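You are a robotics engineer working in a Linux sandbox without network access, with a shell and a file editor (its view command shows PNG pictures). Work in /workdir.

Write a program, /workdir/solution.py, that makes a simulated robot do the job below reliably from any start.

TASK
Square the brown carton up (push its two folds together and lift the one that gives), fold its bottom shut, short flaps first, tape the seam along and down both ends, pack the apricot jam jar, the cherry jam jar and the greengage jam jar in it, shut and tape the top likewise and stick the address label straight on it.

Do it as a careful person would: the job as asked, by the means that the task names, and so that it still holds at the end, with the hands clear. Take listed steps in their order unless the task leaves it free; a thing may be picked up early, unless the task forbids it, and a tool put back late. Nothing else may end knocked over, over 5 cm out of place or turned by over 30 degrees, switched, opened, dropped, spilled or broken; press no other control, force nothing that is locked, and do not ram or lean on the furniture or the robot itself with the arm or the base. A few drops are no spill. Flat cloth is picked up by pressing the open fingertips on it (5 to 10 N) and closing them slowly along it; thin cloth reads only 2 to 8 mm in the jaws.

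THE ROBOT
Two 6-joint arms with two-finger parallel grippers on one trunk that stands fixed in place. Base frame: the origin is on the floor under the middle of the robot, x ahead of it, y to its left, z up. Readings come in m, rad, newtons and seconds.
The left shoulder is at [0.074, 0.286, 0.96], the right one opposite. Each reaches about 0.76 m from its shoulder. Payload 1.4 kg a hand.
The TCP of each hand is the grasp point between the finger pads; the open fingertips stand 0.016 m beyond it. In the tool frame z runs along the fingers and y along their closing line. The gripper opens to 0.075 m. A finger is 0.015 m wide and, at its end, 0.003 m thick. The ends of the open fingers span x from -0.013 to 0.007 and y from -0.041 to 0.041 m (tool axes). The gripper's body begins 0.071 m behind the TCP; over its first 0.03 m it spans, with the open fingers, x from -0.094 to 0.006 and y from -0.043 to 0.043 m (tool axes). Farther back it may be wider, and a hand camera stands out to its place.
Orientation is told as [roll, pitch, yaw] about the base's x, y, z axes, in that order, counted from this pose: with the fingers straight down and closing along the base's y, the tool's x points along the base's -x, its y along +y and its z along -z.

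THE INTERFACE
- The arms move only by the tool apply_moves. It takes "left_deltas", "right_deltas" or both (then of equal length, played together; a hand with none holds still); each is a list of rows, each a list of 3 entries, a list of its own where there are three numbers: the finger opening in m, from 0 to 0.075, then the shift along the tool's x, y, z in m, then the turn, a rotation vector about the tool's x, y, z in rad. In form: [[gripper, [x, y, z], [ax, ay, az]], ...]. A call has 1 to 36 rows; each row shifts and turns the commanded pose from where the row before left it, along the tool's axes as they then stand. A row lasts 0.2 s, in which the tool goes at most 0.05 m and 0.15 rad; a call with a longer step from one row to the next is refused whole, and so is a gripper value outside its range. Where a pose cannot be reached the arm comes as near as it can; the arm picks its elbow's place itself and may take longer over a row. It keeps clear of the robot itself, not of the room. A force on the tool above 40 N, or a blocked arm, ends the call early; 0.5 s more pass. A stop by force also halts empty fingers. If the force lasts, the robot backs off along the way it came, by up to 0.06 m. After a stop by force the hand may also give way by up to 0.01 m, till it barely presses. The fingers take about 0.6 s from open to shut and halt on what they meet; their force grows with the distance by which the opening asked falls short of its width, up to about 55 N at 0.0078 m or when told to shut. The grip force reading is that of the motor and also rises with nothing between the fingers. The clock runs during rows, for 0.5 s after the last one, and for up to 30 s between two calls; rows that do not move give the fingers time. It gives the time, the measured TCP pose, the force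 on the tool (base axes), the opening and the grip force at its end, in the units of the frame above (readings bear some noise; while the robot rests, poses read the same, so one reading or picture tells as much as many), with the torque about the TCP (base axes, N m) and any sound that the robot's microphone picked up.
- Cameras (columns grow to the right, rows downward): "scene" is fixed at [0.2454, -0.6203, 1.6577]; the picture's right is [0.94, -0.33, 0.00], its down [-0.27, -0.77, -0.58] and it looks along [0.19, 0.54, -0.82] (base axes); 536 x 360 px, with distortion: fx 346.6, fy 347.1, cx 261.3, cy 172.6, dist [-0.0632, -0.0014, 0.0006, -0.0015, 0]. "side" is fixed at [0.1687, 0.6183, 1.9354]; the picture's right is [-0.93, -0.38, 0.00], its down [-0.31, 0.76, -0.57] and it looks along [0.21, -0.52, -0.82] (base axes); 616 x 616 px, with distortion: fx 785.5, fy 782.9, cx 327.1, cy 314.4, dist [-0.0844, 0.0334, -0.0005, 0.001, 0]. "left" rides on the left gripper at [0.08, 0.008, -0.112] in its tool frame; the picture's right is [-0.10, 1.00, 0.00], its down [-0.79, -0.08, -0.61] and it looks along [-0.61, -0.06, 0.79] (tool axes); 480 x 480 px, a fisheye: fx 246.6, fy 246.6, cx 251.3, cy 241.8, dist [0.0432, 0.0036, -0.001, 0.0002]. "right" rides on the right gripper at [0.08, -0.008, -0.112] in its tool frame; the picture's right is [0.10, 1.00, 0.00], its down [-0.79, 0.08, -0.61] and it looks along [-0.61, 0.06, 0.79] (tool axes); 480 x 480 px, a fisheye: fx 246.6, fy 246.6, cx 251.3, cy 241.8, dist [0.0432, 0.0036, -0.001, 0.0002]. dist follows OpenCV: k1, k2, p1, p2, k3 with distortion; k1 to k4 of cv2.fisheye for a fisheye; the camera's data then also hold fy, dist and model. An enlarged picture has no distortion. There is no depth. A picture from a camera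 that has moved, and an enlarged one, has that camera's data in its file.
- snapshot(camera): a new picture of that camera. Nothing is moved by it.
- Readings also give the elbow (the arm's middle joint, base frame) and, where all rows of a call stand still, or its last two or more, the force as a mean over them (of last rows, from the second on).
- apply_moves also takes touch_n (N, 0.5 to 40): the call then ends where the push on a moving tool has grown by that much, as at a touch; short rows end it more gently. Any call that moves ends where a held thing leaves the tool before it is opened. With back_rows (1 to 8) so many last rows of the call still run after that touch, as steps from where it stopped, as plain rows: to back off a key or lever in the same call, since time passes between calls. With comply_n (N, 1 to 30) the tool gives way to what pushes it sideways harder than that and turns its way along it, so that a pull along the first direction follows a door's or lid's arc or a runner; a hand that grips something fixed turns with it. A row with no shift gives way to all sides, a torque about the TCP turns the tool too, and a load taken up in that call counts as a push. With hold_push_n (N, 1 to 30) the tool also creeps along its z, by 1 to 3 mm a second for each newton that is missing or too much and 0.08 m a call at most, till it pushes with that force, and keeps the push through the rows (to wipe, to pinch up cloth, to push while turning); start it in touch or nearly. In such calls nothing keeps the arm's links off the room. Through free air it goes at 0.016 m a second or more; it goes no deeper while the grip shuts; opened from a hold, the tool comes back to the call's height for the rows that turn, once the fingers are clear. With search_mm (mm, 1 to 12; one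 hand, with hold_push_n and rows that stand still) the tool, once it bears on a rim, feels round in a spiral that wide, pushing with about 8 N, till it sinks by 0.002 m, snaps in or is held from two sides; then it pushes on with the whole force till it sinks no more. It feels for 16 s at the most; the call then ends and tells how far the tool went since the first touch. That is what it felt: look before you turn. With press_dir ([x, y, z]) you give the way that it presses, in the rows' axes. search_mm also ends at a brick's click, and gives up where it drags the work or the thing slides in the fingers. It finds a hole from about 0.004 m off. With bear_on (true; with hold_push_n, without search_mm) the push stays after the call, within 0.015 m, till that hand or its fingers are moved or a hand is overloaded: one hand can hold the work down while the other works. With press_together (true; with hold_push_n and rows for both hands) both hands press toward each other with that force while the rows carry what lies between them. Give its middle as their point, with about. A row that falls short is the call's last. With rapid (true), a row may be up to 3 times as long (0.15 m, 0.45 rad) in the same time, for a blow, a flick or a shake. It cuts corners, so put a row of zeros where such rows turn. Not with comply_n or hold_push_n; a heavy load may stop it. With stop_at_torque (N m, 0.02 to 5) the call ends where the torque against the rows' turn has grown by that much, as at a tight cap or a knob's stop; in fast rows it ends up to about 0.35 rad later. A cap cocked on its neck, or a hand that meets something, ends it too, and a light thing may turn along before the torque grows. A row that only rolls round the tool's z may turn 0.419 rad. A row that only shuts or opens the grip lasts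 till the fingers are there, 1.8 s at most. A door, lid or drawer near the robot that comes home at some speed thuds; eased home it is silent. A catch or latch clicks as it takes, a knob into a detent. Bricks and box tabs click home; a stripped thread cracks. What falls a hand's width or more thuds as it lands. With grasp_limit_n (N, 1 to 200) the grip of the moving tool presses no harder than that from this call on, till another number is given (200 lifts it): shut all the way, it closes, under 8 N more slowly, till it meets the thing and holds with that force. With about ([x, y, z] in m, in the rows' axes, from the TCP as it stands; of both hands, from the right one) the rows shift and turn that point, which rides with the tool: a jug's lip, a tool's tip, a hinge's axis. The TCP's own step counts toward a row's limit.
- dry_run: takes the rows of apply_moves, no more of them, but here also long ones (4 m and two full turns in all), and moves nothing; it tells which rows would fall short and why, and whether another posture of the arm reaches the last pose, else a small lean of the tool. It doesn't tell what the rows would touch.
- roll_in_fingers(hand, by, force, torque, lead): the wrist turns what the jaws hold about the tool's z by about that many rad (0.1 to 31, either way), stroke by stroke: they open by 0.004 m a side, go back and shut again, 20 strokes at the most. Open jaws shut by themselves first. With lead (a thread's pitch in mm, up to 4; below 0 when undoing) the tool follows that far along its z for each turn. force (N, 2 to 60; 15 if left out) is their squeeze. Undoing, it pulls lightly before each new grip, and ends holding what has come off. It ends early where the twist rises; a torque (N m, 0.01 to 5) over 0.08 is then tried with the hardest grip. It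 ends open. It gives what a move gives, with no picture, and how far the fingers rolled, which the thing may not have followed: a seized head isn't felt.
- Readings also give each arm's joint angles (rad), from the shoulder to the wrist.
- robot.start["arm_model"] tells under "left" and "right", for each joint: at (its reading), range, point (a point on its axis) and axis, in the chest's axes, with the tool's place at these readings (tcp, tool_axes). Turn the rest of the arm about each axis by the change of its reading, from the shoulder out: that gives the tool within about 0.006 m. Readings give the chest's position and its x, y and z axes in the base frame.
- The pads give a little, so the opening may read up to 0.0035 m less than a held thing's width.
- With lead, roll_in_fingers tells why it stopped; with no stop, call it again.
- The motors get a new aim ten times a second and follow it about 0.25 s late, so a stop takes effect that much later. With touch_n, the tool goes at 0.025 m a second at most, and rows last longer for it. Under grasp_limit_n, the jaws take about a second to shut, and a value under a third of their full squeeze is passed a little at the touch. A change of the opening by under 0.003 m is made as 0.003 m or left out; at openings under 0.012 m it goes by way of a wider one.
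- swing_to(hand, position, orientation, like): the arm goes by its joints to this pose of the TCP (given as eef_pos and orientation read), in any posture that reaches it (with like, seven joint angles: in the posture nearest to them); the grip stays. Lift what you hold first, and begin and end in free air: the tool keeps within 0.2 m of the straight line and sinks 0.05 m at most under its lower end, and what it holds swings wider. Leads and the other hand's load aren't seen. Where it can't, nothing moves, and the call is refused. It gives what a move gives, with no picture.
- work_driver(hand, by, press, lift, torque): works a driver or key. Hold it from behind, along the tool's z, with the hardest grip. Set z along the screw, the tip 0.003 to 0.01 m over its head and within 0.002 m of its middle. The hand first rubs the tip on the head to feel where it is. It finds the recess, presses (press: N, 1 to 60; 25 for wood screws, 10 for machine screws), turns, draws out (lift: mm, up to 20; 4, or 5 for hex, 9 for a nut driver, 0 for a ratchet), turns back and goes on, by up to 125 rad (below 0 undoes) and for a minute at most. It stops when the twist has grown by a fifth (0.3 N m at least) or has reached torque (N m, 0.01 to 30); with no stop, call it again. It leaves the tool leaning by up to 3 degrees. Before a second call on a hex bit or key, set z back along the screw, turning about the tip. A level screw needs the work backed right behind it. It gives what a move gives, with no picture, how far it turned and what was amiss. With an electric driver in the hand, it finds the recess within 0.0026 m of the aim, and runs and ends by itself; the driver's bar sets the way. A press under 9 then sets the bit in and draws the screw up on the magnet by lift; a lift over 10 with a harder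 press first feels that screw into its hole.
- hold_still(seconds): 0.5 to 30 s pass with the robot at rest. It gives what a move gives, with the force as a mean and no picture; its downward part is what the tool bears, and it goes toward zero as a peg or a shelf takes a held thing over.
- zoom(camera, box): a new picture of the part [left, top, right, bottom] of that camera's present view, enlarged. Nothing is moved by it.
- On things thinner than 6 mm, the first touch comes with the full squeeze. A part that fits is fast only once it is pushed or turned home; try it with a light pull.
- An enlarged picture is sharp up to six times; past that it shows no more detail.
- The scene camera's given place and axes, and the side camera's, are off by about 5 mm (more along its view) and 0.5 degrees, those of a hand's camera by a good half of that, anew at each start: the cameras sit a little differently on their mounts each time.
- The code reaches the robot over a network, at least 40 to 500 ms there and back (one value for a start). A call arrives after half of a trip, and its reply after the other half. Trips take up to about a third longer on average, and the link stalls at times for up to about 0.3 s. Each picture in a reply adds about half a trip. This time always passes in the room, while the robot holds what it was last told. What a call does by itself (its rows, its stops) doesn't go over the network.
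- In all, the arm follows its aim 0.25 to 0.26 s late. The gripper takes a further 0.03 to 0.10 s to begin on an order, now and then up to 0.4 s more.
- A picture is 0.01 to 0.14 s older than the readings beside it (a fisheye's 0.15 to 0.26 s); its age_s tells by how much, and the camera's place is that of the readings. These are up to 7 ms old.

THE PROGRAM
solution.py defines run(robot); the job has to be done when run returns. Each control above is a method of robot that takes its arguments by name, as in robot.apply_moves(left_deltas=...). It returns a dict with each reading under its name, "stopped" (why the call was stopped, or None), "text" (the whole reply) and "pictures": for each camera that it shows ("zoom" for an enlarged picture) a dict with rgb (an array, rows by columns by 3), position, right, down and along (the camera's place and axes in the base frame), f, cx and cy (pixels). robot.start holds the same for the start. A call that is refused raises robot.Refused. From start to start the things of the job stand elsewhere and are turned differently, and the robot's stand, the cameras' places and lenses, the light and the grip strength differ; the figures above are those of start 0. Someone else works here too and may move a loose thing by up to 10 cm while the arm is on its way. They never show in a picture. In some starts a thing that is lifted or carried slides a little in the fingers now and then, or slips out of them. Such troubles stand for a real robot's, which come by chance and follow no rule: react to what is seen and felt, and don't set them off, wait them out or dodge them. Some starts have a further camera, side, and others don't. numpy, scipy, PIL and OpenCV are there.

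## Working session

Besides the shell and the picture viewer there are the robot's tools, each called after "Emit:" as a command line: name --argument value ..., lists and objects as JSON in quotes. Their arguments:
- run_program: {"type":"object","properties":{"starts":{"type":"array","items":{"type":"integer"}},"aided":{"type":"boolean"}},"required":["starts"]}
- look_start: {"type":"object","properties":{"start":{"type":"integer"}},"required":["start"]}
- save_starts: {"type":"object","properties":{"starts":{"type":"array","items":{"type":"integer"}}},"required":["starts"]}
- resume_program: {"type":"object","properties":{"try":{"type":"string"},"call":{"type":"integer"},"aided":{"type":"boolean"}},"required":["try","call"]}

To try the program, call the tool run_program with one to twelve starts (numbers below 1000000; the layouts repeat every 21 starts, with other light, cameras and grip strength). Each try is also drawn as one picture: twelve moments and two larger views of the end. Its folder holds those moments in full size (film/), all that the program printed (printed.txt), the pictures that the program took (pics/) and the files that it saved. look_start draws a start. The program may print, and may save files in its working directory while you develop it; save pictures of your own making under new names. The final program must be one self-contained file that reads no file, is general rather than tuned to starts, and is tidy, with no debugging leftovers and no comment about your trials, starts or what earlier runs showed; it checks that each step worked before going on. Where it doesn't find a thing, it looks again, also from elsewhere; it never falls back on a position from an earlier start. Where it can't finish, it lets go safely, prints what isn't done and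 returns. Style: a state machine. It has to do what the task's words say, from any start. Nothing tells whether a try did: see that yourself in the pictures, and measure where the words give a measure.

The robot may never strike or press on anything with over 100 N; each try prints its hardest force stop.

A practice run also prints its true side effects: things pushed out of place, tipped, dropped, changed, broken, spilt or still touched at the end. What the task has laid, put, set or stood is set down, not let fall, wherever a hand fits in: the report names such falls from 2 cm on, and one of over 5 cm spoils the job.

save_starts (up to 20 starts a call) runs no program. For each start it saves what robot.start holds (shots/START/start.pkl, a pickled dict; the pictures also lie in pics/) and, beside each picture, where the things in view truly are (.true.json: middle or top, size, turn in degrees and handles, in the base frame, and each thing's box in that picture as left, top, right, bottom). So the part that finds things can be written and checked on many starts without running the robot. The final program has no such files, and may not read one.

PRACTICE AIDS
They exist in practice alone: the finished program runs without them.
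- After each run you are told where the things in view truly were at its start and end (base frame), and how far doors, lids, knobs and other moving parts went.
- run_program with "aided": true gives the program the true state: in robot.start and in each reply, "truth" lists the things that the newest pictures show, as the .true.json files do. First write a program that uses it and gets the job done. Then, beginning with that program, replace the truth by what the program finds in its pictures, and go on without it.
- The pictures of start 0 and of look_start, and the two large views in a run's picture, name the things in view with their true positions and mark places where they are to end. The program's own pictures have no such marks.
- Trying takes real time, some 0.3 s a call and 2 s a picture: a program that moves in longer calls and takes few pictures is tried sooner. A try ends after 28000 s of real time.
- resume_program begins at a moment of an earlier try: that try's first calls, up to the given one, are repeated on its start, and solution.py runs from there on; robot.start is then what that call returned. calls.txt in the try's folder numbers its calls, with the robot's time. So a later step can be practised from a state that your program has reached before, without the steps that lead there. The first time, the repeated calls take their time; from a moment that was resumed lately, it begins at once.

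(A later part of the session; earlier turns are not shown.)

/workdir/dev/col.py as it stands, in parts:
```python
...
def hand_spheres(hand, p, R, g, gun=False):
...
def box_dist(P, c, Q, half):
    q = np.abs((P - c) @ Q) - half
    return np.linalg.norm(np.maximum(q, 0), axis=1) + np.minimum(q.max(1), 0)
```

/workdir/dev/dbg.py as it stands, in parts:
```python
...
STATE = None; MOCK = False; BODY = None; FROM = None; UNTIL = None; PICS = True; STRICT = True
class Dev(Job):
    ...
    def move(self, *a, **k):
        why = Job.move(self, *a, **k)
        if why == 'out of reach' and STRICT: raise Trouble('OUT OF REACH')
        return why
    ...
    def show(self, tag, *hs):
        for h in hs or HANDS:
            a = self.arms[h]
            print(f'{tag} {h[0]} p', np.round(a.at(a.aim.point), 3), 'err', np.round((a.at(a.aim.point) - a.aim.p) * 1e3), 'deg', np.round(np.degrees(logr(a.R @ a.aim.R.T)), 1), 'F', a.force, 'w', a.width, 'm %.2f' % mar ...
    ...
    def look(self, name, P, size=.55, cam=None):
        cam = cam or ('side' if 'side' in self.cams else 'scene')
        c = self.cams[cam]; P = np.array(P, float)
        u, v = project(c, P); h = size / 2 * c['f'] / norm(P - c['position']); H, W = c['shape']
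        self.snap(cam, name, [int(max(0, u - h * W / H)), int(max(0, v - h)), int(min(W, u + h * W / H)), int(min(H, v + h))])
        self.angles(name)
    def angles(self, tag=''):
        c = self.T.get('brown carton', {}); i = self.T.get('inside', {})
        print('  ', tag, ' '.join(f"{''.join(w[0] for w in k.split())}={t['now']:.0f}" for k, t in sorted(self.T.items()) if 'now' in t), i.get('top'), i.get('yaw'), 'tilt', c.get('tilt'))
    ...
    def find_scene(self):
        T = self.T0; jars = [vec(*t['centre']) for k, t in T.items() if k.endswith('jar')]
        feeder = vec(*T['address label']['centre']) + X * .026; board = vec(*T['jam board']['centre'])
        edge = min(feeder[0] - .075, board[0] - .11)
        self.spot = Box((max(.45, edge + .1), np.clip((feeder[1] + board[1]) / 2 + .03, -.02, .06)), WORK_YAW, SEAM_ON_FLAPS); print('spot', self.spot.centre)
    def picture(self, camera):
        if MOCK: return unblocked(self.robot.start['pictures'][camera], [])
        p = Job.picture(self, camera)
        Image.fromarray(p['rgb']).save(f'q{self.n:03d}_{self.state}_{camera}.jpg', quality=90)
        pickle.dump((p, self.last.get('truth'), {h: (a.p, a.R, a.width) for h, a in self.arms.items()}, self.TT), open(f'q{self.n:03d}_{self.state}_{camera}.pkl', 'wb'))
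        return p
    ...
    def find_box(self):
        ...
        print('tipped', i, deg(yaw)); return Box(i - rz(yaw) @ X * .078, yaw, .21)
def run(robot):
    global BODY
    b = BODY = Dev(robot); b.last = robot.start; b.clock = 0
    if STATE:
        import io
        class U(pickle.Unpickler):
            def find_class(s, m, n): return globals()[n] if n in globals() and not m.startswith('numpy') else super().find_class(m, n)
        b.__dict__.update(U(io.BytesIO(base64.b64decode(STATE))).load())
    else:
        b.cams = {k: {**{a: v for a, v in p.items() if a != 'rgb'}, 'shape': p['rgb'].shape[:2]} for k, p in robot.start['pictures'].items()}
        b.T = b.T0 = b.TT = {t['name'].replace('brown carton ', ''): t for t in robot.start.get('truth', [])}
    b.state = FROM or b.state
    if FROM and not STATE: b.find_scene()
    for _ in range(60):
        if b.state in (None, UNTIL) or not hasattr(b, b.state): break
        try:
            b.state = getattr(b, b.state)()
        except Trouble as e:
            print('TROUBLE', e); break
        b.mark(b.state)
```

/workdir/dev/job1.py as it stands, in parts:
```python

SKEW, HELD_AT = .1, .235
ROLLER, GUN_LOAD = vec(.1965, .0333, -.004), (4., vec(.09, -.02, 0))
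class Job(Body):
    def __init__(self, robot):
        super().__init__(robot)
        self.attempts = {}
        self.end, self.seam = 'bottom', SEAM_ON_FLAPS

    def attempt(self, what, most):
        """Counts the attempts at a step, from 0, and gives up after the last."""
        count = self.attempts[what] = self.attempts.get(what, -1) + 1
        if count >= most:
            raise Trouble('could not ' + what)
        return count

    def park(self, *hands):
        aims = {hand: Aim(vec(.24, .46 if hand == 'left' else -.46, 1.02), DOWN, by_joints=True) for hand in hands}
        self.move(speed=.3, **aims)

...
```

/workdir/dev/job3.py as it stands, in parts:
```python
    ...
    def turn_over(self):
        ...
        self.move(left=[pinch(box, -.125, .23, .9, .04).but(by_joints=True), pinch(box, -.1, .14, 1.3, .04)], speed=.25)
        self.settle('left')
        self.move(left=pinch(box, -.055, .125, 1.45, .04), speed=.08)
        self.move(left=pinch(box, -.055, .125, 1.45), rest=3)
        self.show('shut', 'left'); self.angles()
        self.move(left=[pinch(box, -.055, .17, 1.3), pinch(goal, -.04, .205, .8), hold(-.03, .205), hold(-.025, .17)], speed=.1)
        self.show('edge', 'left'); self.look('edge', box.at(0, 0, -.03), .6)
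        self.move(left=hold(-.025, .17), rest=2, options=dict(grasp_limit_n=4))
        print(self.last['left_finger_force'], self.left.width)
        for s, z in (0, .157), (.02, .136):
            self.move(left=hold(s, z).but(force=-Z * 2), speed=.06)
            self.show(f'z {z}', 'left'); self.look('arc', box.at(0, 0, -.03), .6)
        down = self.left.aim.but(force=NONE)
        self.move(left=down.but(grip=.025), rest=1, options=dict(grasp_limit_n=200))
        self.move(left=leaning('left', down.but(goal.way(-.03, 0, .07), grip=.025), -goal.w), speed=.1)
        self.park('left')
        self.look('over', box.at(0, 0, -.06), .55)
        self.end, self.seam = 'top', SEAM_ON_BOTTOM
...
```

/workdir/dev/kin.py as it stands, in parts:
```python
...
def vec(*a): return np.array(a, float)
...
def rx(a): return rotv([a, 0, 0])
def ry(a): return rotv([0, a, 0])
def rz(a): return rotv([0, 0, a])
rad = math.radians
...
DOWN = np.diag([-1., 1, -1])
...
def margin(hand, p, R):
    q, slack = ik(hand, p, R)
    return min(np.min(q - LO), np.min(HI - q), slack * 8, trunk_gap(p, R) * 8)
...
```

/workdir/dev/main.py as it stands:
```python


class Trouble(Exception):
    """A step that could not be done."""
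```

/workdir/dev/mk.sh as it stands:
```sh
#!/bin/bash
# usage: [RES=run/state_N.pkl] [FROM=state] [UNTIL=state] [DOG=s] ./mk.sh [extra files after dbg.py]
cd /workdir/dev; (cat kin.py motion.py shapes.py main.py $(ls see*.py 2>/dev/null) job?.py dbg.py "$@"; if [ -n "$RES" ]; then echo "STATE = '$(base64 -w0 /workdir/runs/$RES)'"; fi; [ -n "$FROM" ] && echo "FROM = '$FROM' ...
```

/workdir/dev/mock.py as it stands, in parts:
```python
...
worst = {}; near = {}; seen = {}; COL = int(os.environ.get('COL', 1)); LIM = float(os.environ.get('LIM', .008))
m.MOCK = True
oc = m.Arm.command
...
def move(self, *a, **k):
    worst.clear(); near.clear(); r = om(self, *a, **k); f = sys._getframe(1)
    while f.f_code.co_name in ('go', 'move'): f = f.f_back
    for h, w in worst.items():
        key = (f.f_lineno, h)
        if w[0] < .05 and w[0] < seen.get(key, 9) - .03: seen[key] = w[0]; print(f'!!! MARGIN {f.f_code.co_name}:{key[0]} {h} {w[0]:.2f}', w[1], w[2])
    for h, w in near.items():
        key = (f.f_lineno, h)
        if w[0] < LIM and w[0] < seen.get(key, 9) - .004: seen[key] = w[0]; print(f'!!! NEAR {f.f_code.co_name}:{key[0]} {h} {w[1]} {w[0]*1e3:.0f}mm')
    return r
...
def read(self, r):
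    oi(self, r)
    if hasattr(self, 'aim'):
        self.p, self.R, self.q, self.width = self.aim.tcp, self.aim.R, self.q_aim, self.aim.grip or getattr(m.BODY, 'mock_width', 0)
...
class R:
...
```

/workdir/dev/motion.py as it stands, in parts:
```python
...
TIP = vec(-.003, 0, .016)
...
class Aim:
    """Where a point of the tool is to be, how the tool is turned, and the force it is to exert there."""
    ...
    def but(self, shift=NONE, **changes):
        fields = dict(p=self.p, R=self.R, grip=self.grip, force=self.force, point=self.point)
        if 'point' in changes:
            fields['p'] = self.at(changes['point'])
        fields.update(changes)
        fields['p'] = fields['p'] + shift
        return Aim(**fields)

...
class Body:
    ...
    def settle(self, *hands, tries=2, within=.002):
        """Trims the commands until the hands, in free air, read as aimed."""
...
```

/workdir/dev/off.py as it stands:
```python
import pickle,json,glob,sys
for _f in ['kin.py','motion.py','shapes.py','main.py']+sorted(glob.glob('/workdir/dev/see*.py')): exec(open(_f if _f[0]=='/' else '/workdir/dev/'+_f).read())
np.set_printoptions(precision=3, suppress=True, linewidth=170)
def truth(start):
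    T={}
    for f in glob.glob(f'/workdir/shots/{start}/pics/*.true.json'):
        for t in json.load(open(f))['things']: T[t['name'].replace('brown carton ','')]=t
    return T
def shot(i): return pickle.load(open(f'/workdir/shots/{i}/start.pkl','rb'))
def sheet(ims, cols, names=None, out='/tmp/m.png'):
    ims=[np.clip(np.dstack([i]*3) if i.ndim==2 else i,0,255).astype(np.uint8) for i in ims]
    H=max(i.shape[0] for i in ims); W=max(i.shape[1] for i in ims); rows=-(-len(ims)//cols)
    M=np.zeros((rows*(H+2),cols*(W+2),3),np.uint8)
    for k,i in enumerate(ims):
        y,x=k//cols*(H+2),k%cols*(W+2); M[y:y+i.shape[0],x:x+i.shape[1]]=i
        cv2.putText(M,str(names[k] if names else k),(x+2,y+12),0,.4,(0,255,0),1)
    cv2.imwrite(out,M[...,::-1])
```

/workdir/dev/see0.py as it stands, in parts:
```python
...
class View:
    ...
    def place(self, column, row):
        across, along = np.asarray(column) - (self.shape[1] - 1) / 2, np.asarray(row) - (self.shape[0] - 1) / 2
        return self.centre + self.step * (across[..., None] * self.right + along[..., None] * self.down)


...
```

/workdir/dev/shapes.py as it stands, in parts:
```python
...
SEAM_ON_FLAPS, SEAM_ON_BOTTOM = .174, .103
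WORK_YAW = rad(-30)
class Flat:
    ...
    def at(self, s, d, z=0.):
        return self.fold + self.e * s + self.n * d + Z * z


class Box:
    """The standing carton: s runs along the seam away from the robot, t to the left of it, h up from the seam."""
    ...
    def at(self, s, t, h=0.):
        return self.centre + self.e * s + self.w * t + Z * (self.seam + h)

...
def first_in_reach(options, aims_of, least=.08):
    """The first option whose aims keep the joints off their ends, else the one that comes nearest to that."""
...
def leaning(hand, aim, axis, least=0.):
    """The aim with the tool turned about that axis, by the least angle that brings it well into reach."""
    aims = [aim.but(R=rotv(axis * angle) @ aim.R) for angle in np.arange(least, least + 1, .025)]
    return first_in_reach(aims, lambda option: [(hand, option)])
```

```bash
cd /workdir/dev
cat > /tmp/s.py <<'E'
exec(open('/workdir/dev/off.py').read()); exec(open('/workdir/dev/col.py').read())
n,P0,r0=hand_spheres('right',vec(.4,-.3,.9),DOWN,.064); k=[i for i,a in enumerate(n) if a not in('wrist','fore','upper')]
L=(P0[k]-vec(.4,-.3,.9))@DOWN; r0=r0[k]
L=np.vstack([L,[[x,0,-.115] for x in (.01,.03,.05,.07)]]); r0=np.r_[r0,[.006]*4]
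def clear(P):
    d=np.ones(len(P))
    for c,h in ((vec(.103,0,.085),vec(.002,.075,.085)),(vec(-.103,0,.085),vec(.002,.075,.085)),(vec(0,.073,.087),vec(.105,.002,.087)),(vec(0,-.073,.087),vec(.105,.002,.087))):
        d=np.minimum(d,box_dist(P,c,np.eye(3),h))
    return (d-r0).min()
for c in (.45,0),(.491,.06):
    b=Box(c,WORK_YAW,0); print('spot',c)
    for t in (.035,.015,0,-.015,-.035):
        row=[]
        for s in (-.066,-.033,0,.033,.066):
            best=(-1,)
            for phi in range(0,360,15):
                for al in np.arange(-.5,.51,.1):
                    for be in (-.2,-.1,0,.1,.2):
                        Rl=rz(rad(phi))@np.diag([1.,-1,-1])@rx(be)@ry(al)
                        p=vec(s,t,.066); cl=clear(p+L@Rl.T)
                        if cl>best[0] and margin('right',b.centre+b.Q@p,b.Q@Rl)>.06: best=(cl,phi,al,be)
            row.append('%3.0f(%3d %+.1f %+.1f)'%(best[0]*1e3,*best[1:]) if len(best)>1 else '-')
        print('t=%+.3f'%t,*row)
E
timeout 500 python3 /tmp/s.py
```

```text
spot (0.45, 0)
t=+0.035   1(135 +0.3 +0.2)   1(135 +0.3 +0.2)  -0(150 +0.1 -0.2)  -6(  0 -0.1 +0.2)  -7(  0 -0.0 +0.2)
t=+0.015  10(180 +0.2 -0.2)   9(180 +0.2 -0.2)   5(  0 -0.0 +0.1)   9(  0 +0.2 +0.2)  10(  0 +0.2 +0.2)
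t=+0.000  15(180 +0.4 +0.0)  11(180 +0.2 +0.0)   5(  0 -0.0 -0.1)  15(  0 +0.3 +0.0)  15(  0 +0.4 +0.0)
t=-0.015   7(195 +0.3 +0.0)   5(195 +0.2 +0.0)   5(  0 -0.0 -0.2)   9(  0 +0.2 -0.2)  10(  0 +0.2 -0.2)
t=-0.035   0(210 +0.1 +0.2)   2(240 +0.1 -0.2)   2(270 +0.1 +0.1)   2(300 +0.1 +0.2)   1(315 +0.3 +0.2)
spot (0.491, 0.06)
t=+0.035   0(150 +0.1 -0.2)  -1(150 +0.3 -0.2)  -7(135 +0.2 -0.2)  -9(195 -0.5 -0.2) -
t=+0.015  -0(165 +0.3 -0.2)  -2(165 -0.0 -0.2)   5(  0 -0.0 +0.2)   9(  0 +0.2 +0.2)   8(  0 +0.3 +0.2)
t=+0.000   2(180 +0.1 -0.2)  -2(  0 -0.3 +0.2)   3(345 -0.1 +0.2)   9(  0 +0.3 +0.1)   9(  0 +0.5 +0.1)
t=-0.015  -5(210 -0.2 -0.1)  -3(270 -0.3 -0.1)  -3(270 -0.3 +0.0)  -0(  0 +0.3 +0.0)   0(345 +0.5 +0.2)
t=-0.035  -7(240 -0.1 -0.2)  -3(270 -0.3 +0.0)  -3(270 -0.3 +0.0)  -3(270 -0.3 +0.0)  -8(270 -0.3 +0.2)
```

```bash
cd /workdir/dev; python3 - <<'E'
exec(open('/workdir/dev/off.py').read())
for i in range(20):
    T=truth(i); b=T['jam board']; f=T['address label']; g=T.get('red tape gun',{}).get('centre')
    J=[T[k+' jam jar']['centre'][:2] for k in ('apricot','cherry','greengage') if k+' jam jar' in T]
    print(i,'board',b['centre'][:2],b['yaw'],'jars',J,'label',f['centre'][:2],f['yaw'],'gun',g and g[:2],'ctn',T['brown carton']['centre'][:2], 'side' in shot(i)['pictures'])
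print({k for i in range(20) for k in truth(i)})
E
```

```text
0 board [0.461, -0.381] -78.0 jars [[0.411, -0.336], [0.433, -0.443], [0.505, -0.372]] label [0.41, 0.26] -100.0 gun None ctn [0.526, 0.044] True
1 board [0.443, -0.257] 177.0 jars [[0.5, -0.219], [0.39, -0.214], [0.441, -0.302]] label [0.413, 0.355] -121.0 gun None ctn [0.502, 0.131] True
2 board [0.488, -0.277] -88.0 jars [[0.446, -0.224], [0.45, -0.333], [0.533, -0.276]] label [0.426, 0.375] -92.0 gun None ctn [0.51, 0.142] True
3 board [0.387, -0.351] -89.0 jars [[0.346, -0.297], [0.348, -0.407], [0.432, -0.351]] label [0.348, 0.296] -113.0 gun None ctn [0.45, 0.075] True
4 board [0.467, -0.287] -80.0 jars [[0.418, -0.24], [0.437, -0.348], [0.511, -0.279]] label [0.424, 0.35] -90.0 gun None ctn [0.5, 0.125] TrueTraceback (most recent call last):
  File "<stdin>", line 5, in <module>
KeyError: 'brown carton'
```

```bash
cd /workdir/dev; python3 - <<'E'
exec(open('/workdir/dev/off.py').read())
for i in range(5,20):
    T=truth(i); b=T['jam board']; f=T['address label']
    J=[T[k+' jam jar']['centre'][:2] for k in ('apricot','cherry','greengage') if k+' jam jar' in T]
    print(i,'board',b['centre'][:2],b['yaw'],'jars',J,'label',f['centre'][:2],f['yaw'],'in',T['inside']['top'][:2], int('side' in shot(i)['pictures']))
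ims=[cv2.resize(shot(i)['pictures']['scene']['rgb'],(400,270)) for i in range(12)]
sheet(ims,4)
E
```

```text
5 board [0.464, -0.262] -136.0 jars [[0.476, -0.195], [0.397, -0.271], [0.495, -0.295]] label [0.376, 0.398] -95.0 in [0.467, 0.19] 1
6 board [0.438, -0.347] -87.0 jars [[0.395, -0.294], [0.4, -0.404], [0.483, -0.345]] label [0.405, 0.274] -93.0 in [0.494, 0.086] 1
7 board [0.395, -0.353] -87.0 jars [[0.352, -0.3], [0.359, -0.41], [0.44, -0.35]] label [0.359, 0.315] -83.0 in [0.366, 0.098] 1
8 board [0.365, -0.279] 95.0 jars [[0.41, -0.33], [0.4, -0.221], [0.32, -0.283]] label [0.402, 0.434] -117.0 in [0.414, 0.193] 1
9 board [0.463, -0.37] 40.0 jars [[0.447, -0.436], [0.531, -0.365], [0.434, -0.336]] label [0.438, 0.297] -93.0 in [0.449, 0.087] 1
10 board [0.501, -0.303] -80.0 jars [[0.452, -0.256], [0.471, -0.364], [0.545, -0.295]] label [0.469, 0.368] -121.0 in [0.492, 0.153] 1
11 board [0.396, -0.354] -112.0 jars [[0.379, -0.288], [0.338, -0.39], [0.438, -0.371]] label [0.373, 0.281] -97.0 in [0.373, 0.062] 1
12 board [0.464, -0.356] 51.0 jars [[0.46, -0.424], [0.53, -0.339], [0.429, -0.328]] label [0.385, 0.296] -104.0 in [0.419, 0.096] 1
13 board [0.458, -0.416] -172.0 jars [[0.507, -0.369], [0.398, -0.384], [0.464, -0.461]] label [0.401, 0.263] -105.0 in [0.489, 0.063] 1
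14 board [0.401, -0.411] -79.0 jars [[0.351, -0.364], [0.372, -0.472], [0.445, -0.402]] label [0.385, 0.27] -76.0 in [0.395, 0.05] 1
15 board [0.388, -0.301] -87.0 jars [[0.346, -0.248], [0.351, -0.358], [0.433, -0.299]] label [0.325, 0.376] -91.0 in [0.452, 0.159] 1
16 board [0.438, -0.376] 99.0 jars [[0.486, -0.424], [0.469, -0.315], [0.394, -0.383]] label [0.42, 0.284] -73.0 in [0.419, 0.061] 1
17 board [0.424, -0.309] -92.0 jars [[0.386, -0.253], [0.382, -0.362], [0.469, -0.311]] label [0.383, 0.398] -88.0 in [0.443, 0.146] 1
18 board [0.444, -0.38] -91.0 jars [[0.405, -0.324], [0.403, -0.434], [0.489, -0.381]] label [0.397, 0.244] -66.0 in [0.424, 0.03] 1
19 board [0.382, -0.427] -94.0 jars [[0.346, -0.369], [0.338, -0.479], [0.427, -0.43]] label [0.337, 0.248] -97.0 in [0.449, 0.055] 1
```

View /tmp/m.png

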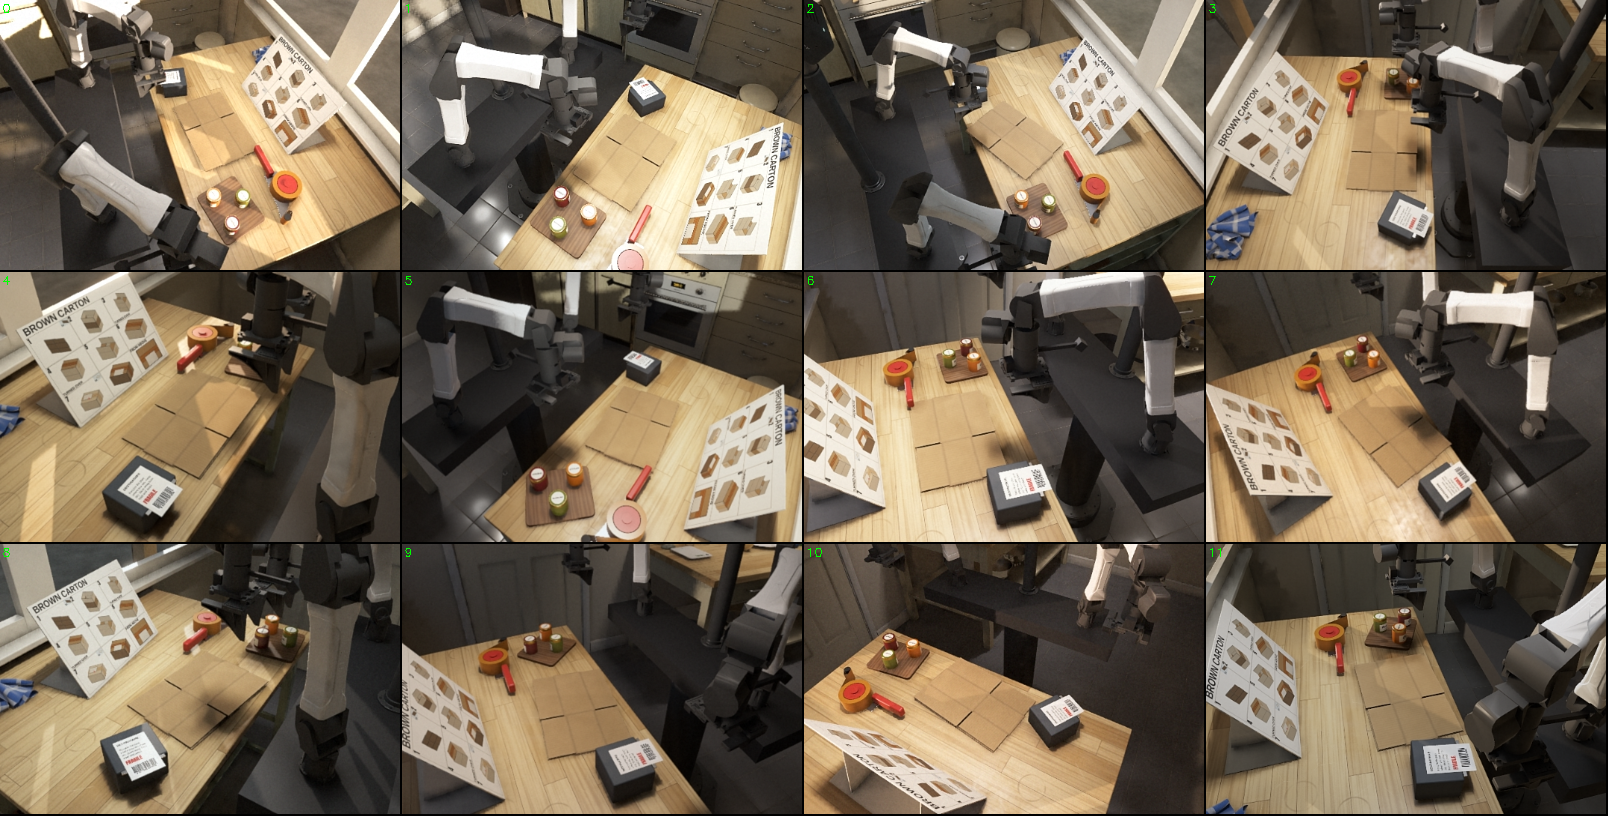

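```bash
cd /workdir/dev; python3 - <<'E'
s=open('job3.py').read()
s=s.replace("        print(self.last['left_finger_force'], self.left.width)\n","")
s+='''
    def pack(self):
        """Sets the next jar into the carton; the hand's wide side goes toward the carton's middle."""
        name = JARS[self.packed]
        self.attempt('pack the ' + name, 4)
        s, camera_side, tilt = ((.065, 1, .3), (.003, 1, .05), (-.065, -1, .3))[self.packed]
        box = self.box = self.find_box()

        def holding(place, yaw):
            return Aim(place, rz(yaw) @ rx(math.pi) @ ry(tilt), .075, point=TIP)

        def grip_at(place):
            grips = [holding(vec(place[0], place[1], JAR_TOP - .018), camera_side * -turn + math.pi * (camera_side > 0) * 0 + (0 if camera_side > 0 else 0))
                     for turn in np.arange(1.5, 3.2, .1)]
            return first_in_reach(grips, lambda aim: [('right', aim), ('right', aim.but(Z * .05))], .15)

        def inside(s, z):
            aim = holding(box.centre + box.e * s + Z * z, box.yaw + (camera_side < 0) * math.pi).but(grip=0)
            aim = leaning('right', aim, box.e)
            return aim.but(box.w * (aim.R[:, 2] @ box.w) * np.clip(.174 - z, 0, .1) * .7)

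        grip = grip_at(self.find_jar(name))
        self.move(right=[leaning('right', grip.but(Z * .13), -Y).but(by_joints=True), grip.but(Z * .05)], speed=.25)
        self.settle('right')
        self.picture('right')
        self.move(right=grip, speed=.07)
        self.move(right=grip.but(grip=0), rest=4)
        self.show('shut', 'right')
        self.right.load = JAR_LOAD
        self.move(right=[grip.but(Z * .04, grip=0), leaning('right', grip.but(Z * .18, grip=0), -Y)], speed=.15)
        self.move(right=inside(s * .5, .245).but(by_joints=True), speed=.2)
        self.settle('right')
        self.show('over', 'right'); self.picture('right'); self.look('over', box.at(0, 0, .05), .5); print(self.T.get(name))
        self.move(right=[inside(s * .5, .19), inside(s * .7, .14), inside(s, .1), inside(s, .075)], speed=.08)
        self.show('in', 'right'); self.angles()
        self.move(right=inside(s, .052), speed=.04)
        self.right.load = None
        self.move(right=inside(s, .05), speed=.04)
        self.show('down', 'right'); self.look('down', box.at(0, 0, .05), .5); print(self.T.get(name))
        self.move(right=inside(s, .052).but(grip=.064), rest=2)
        self.move(right=[aim.but(grip=.064) for aim in (inside(s, .085), inside(s * .7, .14), inside(s * .5, .21))], speed=.1)
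        self.picture('right')
        self.park('right')
        self.look('packed', box.at(0, 0, .05), .5); print(self.T.get(name))
        self.packed += 1
        return 'pack' if self.packed < len(JARS) else 'fold_short'
'''
s=s.replace("""camera_side * -turn + math.pi * (camera_side > 0) * 0 + (0 if camera_side > 0 else 0))
                     for turn in np.arange(1.5, 3.2, .1)]""","""-camera_side * turn)
                     for turn in np.arange(1.6, 3.2, .1)]""")
open('job3.py','w').write(s)
s=open('job1.py').read()
s=s.replace("SKEW, HELD_AT","JARS, JAR_TOP, JAR_LOAD = ('apricot jam jar', 'cherry jam jar', 'greengage jam jar'), .812, (1.5, TIP)\nSKEW, HELD_AT",1)
s=s.replace("self.end, self.seam = 'bottom', SEAM_ON_FLAPS","self.end, self.seam, self.packed = 'bottom', SEAM_ON_FLAPS, 0")
open('job1.py','w').write(s)
s=open('dbg.py').read()
s=s.replace("def run(robot):","""    packed = 0
    def find_jar(self, name):
        self.gone = JARS[:self.packed + 1]
        return vec(*self.TT[name]['centre'])
def run(robot):""")
s=s.replace("max(.45, edge + .1), np.clip((feeder[1] + board[1]) / 2 + .03, -.02, .06)","max(.45, edge + .09), np.clip(board[1] + .275, -.01, .03)")
s=s.replace("if FROM and not STATE: b.find_scene()","if FROM and not STATE:\n        b.find_scene()\n        if FROM in ('pack', 'label'): b.end, b.seam = 'top', SEAM_ON_BOTTOM")
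open('dbg.py','w').write(s)
E
FROM=pack UNTIL=fold_short ./mk.sh;  timeout 300 python3 mock.py 0 11 5 10 | grep -v None
```

```text
ok
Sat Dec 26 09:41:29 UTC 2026
--- start 0
spot [ 0.45 -0.01  0.74]
!!! NEAR pack:864 ('arms',) Lfinger-Rbody(+7) -2mm
{'name': 'apricot jam jar', 'centre': [0.411, -0.336, 0.782], 'size': [0.052, 0.052, 0.06], 'yaw': -78.0, 'tilt': 0, 'foot_top_z': [0.752, 0.812], 'box': [51, 228, 85, 266]}
!!! NEAR pack:867 ('arms',) Lbody-Rwrist(+7) -4mm
{'name': 'apricot jam jar', 'centre': [0.411, -0.336, 0.782], 'size': [0.052, 0.052, 0.06], 'yaw': -78.0, 'tilt': 0, 'foot_top_z': [0.752, 0.812], 'box': [51, 228, 85, 266]}
!!! NEAR pack:874 ('arms',) Lbody-Rwrist(+7) -0mm
{'name': 'apricot jam jar', 'centre': [0.411, -0.336, 0.782], 'size': [0.052, 0.052, 0.06], 'yaw': -78.0, 'tilt': 0, 'foot_top_z': [0.752, 0.812], 'box': [51, 228, 85, 266]}
!!! NEAR pack:864 ('arms',) Lbody-Rbody(+7) -6mm
{'name': 'cherry jam jar', 'centre': [0.433, -0.443, 0.782], 'size': [0.052, 0.052, 0.06], 'yaw': -78.0, 'tilt': 0, 'foot_top_z': [0.752, 0.812], 'box': [27, 241, 56, 275]}
!!! NEAR pack:867 ('arms',) Lfinger-Rbody(+7) -10mm
!!! NEAR pack:867 ('right', 'short-1') body 6mm
!!! NEAR pack:869 ('arms',) Lfinger-Rfore(+7) -6mm
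!!! NEAR pack:869 ('right', 'short-1') body 6mm
!!! NEAR pack:871 ('arms',) Lfinger-Rfore(+7) -6mm
!!! NEAR pack:871 ('right', 'short-1') body 6mm
{'name': 'cherry jam jar', 'centre': [0.433, -0.443, 0.782], 'size': [0.052, 0.052, 0.06], 'yaw': -78.0, 'tilt': 0, 'foot_top_z': [0.752, 0.812], 'box': [27, 241, 56, 275]}
!!! NEAR pack:873 ('arms',) Lfinger-Rfore(+7) -6mm
!!! NEAR pack:873 ('right', 'short-1') body 6mm
!!! NEAR pack:874 ('arms',) Lfinger-Rbody(+7) -6mm
!!! NEAR pack:874 ('right', 'short-1') body 6mm
{'name': 'cherry jam jar', 'centre': [0.433, -0.443, 0.782], 'size': [0.052, 0.052, 0.06], 'yaw': -78.0, 'tilt': 0, 'foot_top_z': [0.752, 0.812], 'box': [27, 241, 56, 275]}
{'name': 'greengage jam jar', 'centre': [0.505, -0.372, 0.782], 'size': [0.052, 0.052, 0.06], 'yaw': -78.0, 'tilt': 0, 'foot_top_z': [0.752, 0.812], 'box': [62, 261, 95, 297]}
{'name': 'greengage jam jar', 'centre': [0.505, -0.372, 0.782], 'size': [0.052, 0.052, 0.06], 'yaw': -78.0, 'tilt': 0, 'foot_top_z': [0.752, 0.812], 'box': [62, 261, 95, 297]}
{'name': 'greengage jam jar', 'centre': [0.505, -0.372, 0.782], 'size': [0.052, 0.052, 0.06], 'yaw': -78.0, 'tilt': 0, 'foot_top_z': [0.752, 0.812], 'box': [62, 261, 95, 297]}
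wall 1 s
sim time 83
--- start 11
spot [ 0.45 -0.01  0.74]
{'name': 'apricot jam jar', 'centre': [0.379, -0.288, 0.782], 'size': [0.052, 0.052, 0.06], 'yaw': -112.0, 'tilt': 0, 'foot_top_z': [0.752, 0.812], 'box': [-45, 230, -27, 262]}
{'name': 'apricot jam jar', 'centre': [0.379, -0.288, 0.782], 'size': [0.052, 0.052, 0.06], 'yaw': -112.0, 'tilt': 0, 'foot_top_z': [0.752, 0.812], 'box': [-45, 230, -27, 262]}
{'name': 'apricot jam jar', 'centre': [0.379, -0.288, 0.782], 'size': [0.052, 0.052, 0.06], 'yaw': -112.0, 'tilt': 0, 'foot_top_z': [0.752, 0.812], 'box': [-45, 230, -27, 262]}
{'name': 'cherry jam jar', 'centre': [0.338, -0.39, 0.782], 'size': [0.052, 0.052, 0.06], 'yaw': -112.0, 'tilt': 0, 'foot_top_z': [0.752, 0.812]}
!!! NEAR pack:867 ('right', 'short-1') body 6mm
!!! NEAR pack:869 ('right', 'short-1') body 6mm
!!! NEAR pack:871 ('right', 'short-1') body 6mm
{'name': 'cherry jam jar', 'centre': [0.338, -0.39, 0.782], 'size': [0.052, 0.052, 0.06], 'yaw': -112.0, 'tilt': 0, 'foot_top_z': [0.752, 0.812]}
!!! NEAR pack:873 ('right', 'short-1') body 6mm
!!! NEAR pack:874 ('right', 'short-1') body 6mm
{'name': 'cherry jam jar', 'centre': [0.338, -0.39, 0.782], 'size': [0.052, 0.052, 0.06], 'yaw': -112.0, 'tilt': 0, 'foot_top_z': [0.752, 0.812]}
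{'name': 'greengage jam jar', 'centre': [0.438, -0.371, 0.782], 'size': [0.052, 0.052, 0.06], 'yaw': -112.0, 'tilt': 0, 'foot_top_z': [0.752, 0.812], 'box': [-45, 252, -27, 282]}
{'name': 'greengage jam jar', 'centre': [0.438, -0.371, 0.782], 'size': [0.052, 0.052, 0.06], 'yaw': -112.0, 'tilt': 0, 'foot_top_z': [0.752, 0.812], 'box': [-45, 252, -27, 282]}
{'name': 'greengage jam jar', 'centre': [0.438, -0.371, 0.782], 'size': [0.052, 0.052, 0.06], 'yaw': -112.0, 'tilt': 0, 'foot_top_z': [0.752, 0.812], 'box': [-45, 252, -27, 282]}
wall 1 s
sim time 83
--- start 5
spot [0.45  0.013 0.74 ]
!!! NEAR pack:856 ('right', '~long-1') body -15mm
!!! NEAR pack:856 ('right', 'short1') body -10mm
!!! NEAR pack:856 ('right', 'long-1') body -15mm
!!! NEAR pack:859 ('right', '~long-1') body -15mm
!!! NEAR pack:859 ('right', 'short1') body -18mm
!!! NEAR pack:859 ('right', 'long-1') body -15mm
!!! NEAR pack:860 ('right', '~long-1') body -15mm
!!! NEAR pack:860 ('right', 'short1') body -18mm
!!! NEAR pack:860 ('right', 'long-1') body -15mm
!!! NEAR pack:863 ('right', '~long-1') body -15mm
!!! NEAR pack:863 ('right', 'short1') body -18mm
!!! NEAR pack:863 ('right', 'long-1') body -15mm
{'name': 'apricot jam jar', 'centre': [0.476, -0.195, 0.782], 'size': [0.052, 0.052, 0.06], 'yaw': -136.0, 'tilt': 0, 'foot_top_z': [0.752, 0.812], 'box': [-1, 259, 27, 291]}
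{'name': 'apricot jam jar', 'centre': [0.476, -0.195, 0.782], 'size': [0.052, 0.052, 0.06], 'yaw': -136.0, 'tilt': 0, 'foot_top_z': [0.752, 0.812], 'box': [-1, 259, 27, 291]}
{'name': 'apricot jam jar', 'centre': [0.476, -0.195, 0.782], 'size': [0.052, 0.052, 0.06], 'yaw': -136.0, 'tilt': 0, 'foot_top_z': [0.752, 0.812], 'box': [-1, 259, 27, 291]}
{'name': 'cherry jam jar', 'centre': [0.397, -0.271, 0.782], 'size': [0.052, 0.052, 0.06], 'yaw': -136.0, 'tilt': 0, 'foot_top_z': [0.752, 0.812], 'box': [-28, 237, -2, 266]}
!!! NEAR pack:867 ('right', 'short-1') body 6mm
!!! NEAR pack:869 ('right', 'short-1') body 6mm
!!! NEAR pack:871 ('right', 'short-1') body 6mm
{'name': 'cherry jam jar', 'centre': [0.397, -0.271, 0.782], 'size': [0.052, 0.052, 0.06], 'yaw': -136.0, 'tilt': 0, 'foot_top_z': [0.752, 0.812], 'box': [-28, 237, -2, 266]}
!!! NEAR pack:873 ('right', 'short-1') body 6mm
!!! NEAR pack:874 ('right', 'short-1') body 6mm
{'name': 'cherry jam jar', 'centre': [0.397, -0.271, 0.782], 'size': [0.052, 0.052, 0.06], 'yaw': -136.0, 'tilt': 0, 'foot_top_z': [0.752, 0.812], 'box': [-28, 237, -2, 266]}
{'name': 'greengage jam jar', 'centre': [0.495, -0.295, 0.782], 'size': [0.052, 0.052, 0.06], 'yaw': -136.0, 'tilt': 0, 'foot_top_z': [0.752, 0.812], 'box': [-13, 264, 8, 292]}
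{'name': 'greengage jam jar', 'centre': [0.495, -0.295, 0.782], 'size': [0.052, 0.052, 0.06], 'yaw': -136.0, 'tilt': 0, 'foot_top_z': [0.752, 0.812], 'box': [-13, 264, 8, 292]}
{'name': 'greengage jam jar', 'centre': [0.495, -0.295, 0.782], 'size': [0.052, 0.052, 0.06], 'yaw': -136.0, 'tilt': 0, 'foot_top_z': [0.752, 0.812], 'box': [-13, 264, 8, 292]}
wall 1 s
sim time 82
--- start 10
spot [ 0.481 -0.01   0.74 ]
{'name': 'apricot jam jar', 'centre': [0.452, -0.256, 0.782], 'size': [0.052, 0.052, 0.06], 'yaw': -80.0, 'tilt': 0, 'foot_top_z': [0.752, 0.812], 'box': [-15, 234, 11, 263]}
!!! NEAR pack:869 ('right', '~long-1') wrist -3mm
!!! NEAR pack:869 ('right', 'short1') camera -4mm
!!! NEAR pack:869 ('right', 'long-1') wrist -3mm
!!! NEAR pack:871 ('right', '~long-1') wrist -4mm
!!! NEAR pack:871 ('right', 'short1') camera -6mm
!!! NEAR pack:871 ('right', 'long-1') wrist -4mm
{'name': 'apricot jam jar', 'centre': [0.452, -0.256, 0.782], 'size': [0.052, 0.052, 0.06], 'yaw': -80.0, 'tilt': 0, 'foot_top_z': [0.752, 0.812], 'box': [-15, 234, 11, 263]}
!!! NEAR pack:873 ('right', '~long-1') wrist -3mm
!!! NEAR pack:873 ('right', 'short1') camera -4mm
!!! NEAR pack:873 ('right', 'long-1') wrist -3mm
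!!! NEAR pack:873 ('right', 'long1') finger 8mm
!!! NEAR pack:874 ('right', '~long-1') wrist 3mm
!!! NEAR pack:874 ('right', 'short1') camera 6mm
!!! NEAR pack:874 ('right', 'long-1') wrist 3mm
{'name': 'apricot jam jar', 'centre': [0.452, -0.256, 0.782], 'size': [0.052, 0.052, 0.06], 'yaw': -80.0, 'tilt': 0, 'foot_top_z': [0.752, 0.812], 'box': [-15, 234, 11, 263]}
{'name': 'cherry jam jar', 'centre': [0.471, -0.364, 0.782], 'size': [0.052, 0.052, 0.06], 'yaw': -80.0, 'tilt': 0, 'foot_top_z': [0.752, 0.812], 'box': [-27, 241, -9, 267]}
!!! NEAR pack:867 ('right', 'short-1') body 6mm
!!! NEAR pack:869 ('right', 'short-1') body 6mm
!!! NEAR pack:871 ('right', 'short-1') body 6mm
{'name': 'cherry jam jar', 'centre': [0.471, -0.364, 0.782], 'size': [0.052, 0.052, 0.06], 'yaw': -80.0, 'tilt': 0, 'foot_top_z': [0.752, 0.812], 'box': [-27, 241, -9, 267]}
!!! NEAR pack:873 ('right', 'short-1') body 6mm
!!! NEAR pack:874 ('right', 'short-1') body 6mm
{'name': 'cherry jam jar', 'centre': [0.471, -0.364, 0.782], 'size': [0.052, 0.052, 0.06], 'yaw': -80.0, 'tilt': 0, 'foot_top_z': [0.752, 0.812], 'box': [-27, 241, -9, 267]}
{'name': 'greengage jam jar', 'centre': [0.545, -0.295, 0.782], 'size': [0.052, 0.052, 0.06], 'yaw': -80.0, 'tilt': 0, 'foot_top_z': [0.752, 0.812], 'box': [-3, 259, 21, 286]}
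{'name': 'greengage jam jar', 'centre': [0.545, -0.295, 0.782], 'size': [0.052, 0.052, 0.06], 'yaw': -80.0, 'tilt': 0, 'foot_top_z': [0.752, 0.812], 'box': [-3, 259, 21, 286]}
{'name': 'greengage jam jar', 'centre': [0.545, -0.295, 0.782], 'size': [0.052, 0.052, 0.06], 'yaw': -80.0, 'tilt': 0, 'foot_top_z': [0.752, 0.812], 'box': [-3, 259, 21, 286]}
wall 1 s
sim time 85
```

```bash
cd /workdir/dev; sed -i 's/((.065, 1, .3), (.003, 1, .05), (-.065, -1, .3))/((.066, 1, .45), (.006, 1, .03), (-.064, -1, .4))/; s/-camera_side \* turn)/turn)/' job3.py; sed -i "s/^m.MOCK = True/m.MOCK = True\nif not os.environ.get('V'): m.print = lambda *a, **k: print(*a) if 'TROUBLE' in str(a[0]) else None/" mock.py; sed -i "s/        b.find_scene()$/        b.find_scene(); b.park(*HANDS)/" dbg.py; sed -i "s/w\[0\] < seen.get(key, 9) - .004: seen/w[0] < seen.get(key, 9) - .004 and w[0] < seen.get((f.f_code.co_name, h), 9) - .002: seen[f.f_code.co_name, h] = seen/" mock.py;  FROM=pack UNTIL=fold_short ./mk.sh;  timeout 300 python3 mock.py 0 11 5 10 8 1
```

```text
ok
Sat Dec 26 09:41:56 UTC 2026
--- start 0
!!! NEAR pack:869 ('right', 'short1') camera 4mm
sim time 96
--- start 11
!!! NEAR pack:859 ('right', 'greengage jam jar') finger 6mm
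!!! NEAR pack:869 ('right', 'short1') camera 4mm
sim time 94
--- start 5
!!! NEAR pack:869 ('right', 'short1') camera 4mm
sim time 95
--- start 10
!!! NEAR pack:869 ('right', 'short1') camera 4mm
!!! MARGIN pack:867 right 0.02 [0.51 1.31 0.46 1.46 1.15 0.99] [0.432 0.026 0.831]
!!! MARGIN pack:869 right 0.03 [0.51 1.31 0.48 1.44 1.15 0.99] [0.432 0.026 0.826]
!!! MARGIN pack:871 right 0.05 [0.51 1.31 0.55 1.37 1.15 0.99] [0.432 0.027 0.806]
!!! MARGIN pack:873 right 0.05 [0.51 1.31 0.55 1.37 1.15 0.99] [0.432 0.027 0.808]
!!! MARGIN pack:874 right 0.05 [0.51 1.25 0.54 1.42 1.14 0.98] [0.432 0.027 0.84 ]
!!! NEAR pack:874 ('right', 'long-1') finger 5mm
sim time 93
--- start 8
!!! MARGIN park:470 left 0.02 [0.38 0.17 1.45 1.52 1.56 0.37] [0.307 0.182 1.027]
!!! NEAR pack:869 ('right', 'short1') camera 4mm
sim time 95
--- start 1
!!! NEAR pack:869 ('right', 'short1') camera 4mm
sim time 96
```

```bash
cd /workdir/dev; sed -i 's/((.066, 1, .45), (.006, 1, .03), (-.064, -1, .4))/((.066, 1, .5), (.006, 1, .03), (-.064, -1, .3))/; s/print(self.T.get(name))/print(self.TT[name]["centre"], self.TT[name]["tilt"])/' job3.py; RES=082_start11/state_159.pkl UNTIL=fold_short DOG=700 ./mk.sh; timeout 300 python3 mock.py 11
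```

```text
ok
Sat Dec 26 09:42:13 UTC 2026
--- start 11
!!! NEAR pack:859 ('right', 'cherry jam jar') finger 6mm
!!! NEAR pack:859 ('right', 'greengage jam jar') finger 4mm
!!! NEAR pack:869 ('right', 'short1') camera 4mm
sim time 93
```

Emit:
resume_program --try "082_start11" --call 159 --aided true

```text
start 11: the program ran to its end; ended at 420 s after 71 calls; force stops 0; side effects: none; picture: runs/083_start11/film.png
truly, at the start (base frame, m): brown carton middle [0.415, 0.065, 0.742], turned -86.0 degrees; apricot jam jar middle [0.379, -0.288, 0.782], turned -112.0 degrees; brown carton inside top [0.373, 0.062, 0.818], turned -86.0 degrees; cherry jam jar middle [0.338, -0.39, 0.782], turned -112.0 degrees; greengage jam jar middle [0.438, -0.371, 0.782], turned -112.0 degrees; address label middle [0.373, 0.281, 0.815], turned -97.0 degrees; brown carton right bottom flap middle [0.346, -0.12, 0.744], turned to -0.0 degrees (shut 90.0, open 0.0); brown carton back bottom flap middle [0.34, -0.091, 0.751], turned to 0.0 degrees (shut 90.0, open 0.0); brown carton right wall middle [0.429, -0.114, 0.744], turned to 2.0 degrees (shut 90.0, open 0.0); label feeder middle [0.399, 0.278, 0.777], turned -97.0 degrees; brown carton back wall middle [0.426, -0.084, 0.751], turned to 178.0 degrees (shut 90.0, open 0.0); jam board middle [0.396, -0.354, 0.746], turned -112.0 degrees; brown carton right top flap middle [0.511, -0.108, 0.744], turned to -0.0 degrees (shut 90.0, open 0.0); brown carton back top flap middle [0.512, -0.077, 0.751], turned to 0.0 degrees (shut 90.0, open 0.0); brown carton front bottom flap middle [0.328, 0.059, 0.742], turned to 0.0 degrees (shut 90.0, open 0.0); brown carton left bottom flap middle [0.33,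 0.089, 0.748], turned to 0.0 degrees (shut 90.0, open 0.0)
truly, at the end (base frame, m): brown carton middle [0.408, -0.071, 0.79], turned 152.0 degrees; apricot jam jar middle [0.503, -0.031, 0.777], turned 127.0 degrees; brown carton inside top [0.445, -0.004, 0.748], turned 152.0 degrees; cherry jam jar middle [0.453, -0.008, 0.775], turned 127.0 degrees; greengage jam jar middle [0.389, 0.029, 0.777], turned -52.0 degrees; address label middle [0.373, 0.281, 0.815], turned -97.0 degrees; jam board middle [0.396, -0.354, 0.746], turned -112.0 degrees; label feeder middle [0.399, 0.278, 0.777], turned -97.0 degrees
truly, parts that move: brown carton right bottom flap turns from 90 (shut) to 0 (open) degrees: -0 at the start, -0 to 89.8 on the way, 89.7 at the end; brown carton back bottom flap turns from 90 (shut) to 0 (open) degrees: 0 at the start, 0 to 90.1 on the way, 90 at the end; brown carton right wall turns from 90 (shut) to 0 (open) degrees: 2 at the start, 2 to 90 on the way, 90 at the end; brown carton back wall turns from 90 (shut) to 0 (open) degrees: 178 at the start, 90 to 178 on the way, 90 at the end; brown carton right top flap turns from 90 (shut) to 0 (open) degrees: -0 at the start, -0 to 1.1 on the way, 1 at the end; brown carton back top flap turns from 90 (shut) to 0 (open) degrees: 0 at the start, 0 to 0.1 on the way, 0.1 at the end; brown carton front bottom flap turns from 90 (shut) to 0 (open) degrees: 0 at the start, 0 to 90.1 on the way, 90 at the end; brown carton left bottom flap turns from 90 (shut) to 0 (open) degrees: 0 at the start, 0 to 89.8 on the way, 89.7 at the end
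err [ 1. -4.  0.] deg [-1.   0.3  0.1] F [-0.6 -0.1 -1.2] w 0.0509 m 0.13
    bbf=90 btf=0 bw=90 fbf=90 ftf=-1 lbf=90 ltf=1 lw=90 rbf=90 rtf=1 [0.445, -0.004, 0.748] 152.0 tilt 90
down r p [ 0.503 -0.038  0.787] err [-1. -3. -3.] deg [-0.4  0.7  0.3] F [ 0.3  0.2 -1.6] w 0.0508 m 0.13
   down bbf=90 btf=0 bw=90 fbf=90 ftf=-1 lbf=90 ltf=1 lw=90 rbf=90 rw=90 [0.445, -0.004, 0.748] 152.0 tilt 90
[0.501, -0.032, 0.78] 3
   packed  [0.445, -0.004, 0.748] 152.0 tilt 90
[0.503, -0.031, 0.777] 0
== mark pack call 182 t=343.5
   box  [0.445, -0.004, 0.748] 152.0 tilt 90
box [ 0.445 -0.004  0.748] -28.000000000000014 90.0
shut r p [ 0.339 -0.391  0.793] err [ 0. -1. -1.] deg [ 0.  -0.4  0.4] F [0.3 0.3 3.3] w 0.051 m 0.83
over r p [ 0.449 -0.006  0.982] err [ 1. -0. -3.] deg [-0.1  0.  -0.3] F [-0.9  0.2 -0.8] w 0.051 m 0.10
   over bbf=90 btf=0 bw=90 fbf=90 ftf=-1 lbf=90 ltf=1 lw=90 rtf=1 rw=90 [0.445, -0.004, 0.748] 152.0 tilt 90
[0.453, 0.0, 0.975] 13
in r p [ 0.452 -0.01   0.816] err [ 1. -3.  1.] deg [-0.3 -0.  -0.6] F [ 0.4  0.6 -1.6] w 0.051 m 0.14
    bbf=90 btf=0 bw=90 fbf=90 ftf=-1 lbf=90 ltf=1 lw=90 rbf=90 rtf=1 [0.445, -0.004, 0.748] 152.0 tilt 90
down r p [ 0.45  -0.012  0.786] err [-0. -5. -4.] deg [-0.6  0.3 -0.6] F [-0.6  0.4 -1.6] w 0.051 m 0.14
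   down bbf=90 btf=0 bw=90 fbf=90 ftf=-1 lbf=90 ltf=1 lw=90 rbf=90 rw=90 [0.445, -0.004, 0.748] 152.0 tilt 90
[0.453, -0.009, 0.777] 4
   packed  [0.445, -0.004, 0.748] 152.0 tilt 90
[0.453, -0.008, 0.775] 5
== mark pack call 206 t=384.5
   box  [0.445, -0.004, 0.748] 152.0 tilt 90
box [ 0.445 -0.004  0.748] -28.000000000000014 90.0
shut r p [ 0.439 -0.371  0.796] err [1. 0. 2.] deg [ 0.1 -0.7  0.4] F [-0.1 -1.1  3.5] w 0.0509 m 0.57
over r p [0.418 0.012 0.986] err [1. 1. 1.] deg [ 0.1 -0.1 -0.1] F [-3.2 -2.  -2.4] w 0.0509 m 0.13
   over bbf=90 btf=0 bw=90 fbf=90 ftf=-1 ltf=1 lw=90 rbf=90 rtf=1 rw=90 [0.445, -0.004, 0.748] 152.0 tilt 90
[0.417, 0.02, 0.972] 21
in r p [0.39  0.027 0.818] err [1. 1. 3.] deg [ 0.6 -0.2 -0.4] F [ 1.2  0.2 -2. ] w 0.0509 m 0.15
    bbf=90 btf=0 bw=90 fbf=90 ftf=-1 lbf=90 ltf=1 rbf=90 rtf=1 rw=90 [0.445, -0.004, 0.748] 152.0 tilt 90
down r p [0.391 0.027 0.794] err [2. 1. 4.] deg [ 0.5 -0.5 -0.4] F [ 0.4 -0.9  2.8] w 0.0509 m 0.18
   down bbf=90 btf=0 bw=90 fbf=90 ftf=-1 lbf=90 lw=90 rbf=90 rtf=1 rw=90 [0.445, -0.004, 0.748] 152.0 tilt 90
[0.389, 0.03, 0.778] 1
   packed  [0.445, -0.004, 0.748] 152.0 tilt 90
[0.389, 0.029, 0.777] 0
== mark fold_short call 230 t=419.6
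wall 254 s
```

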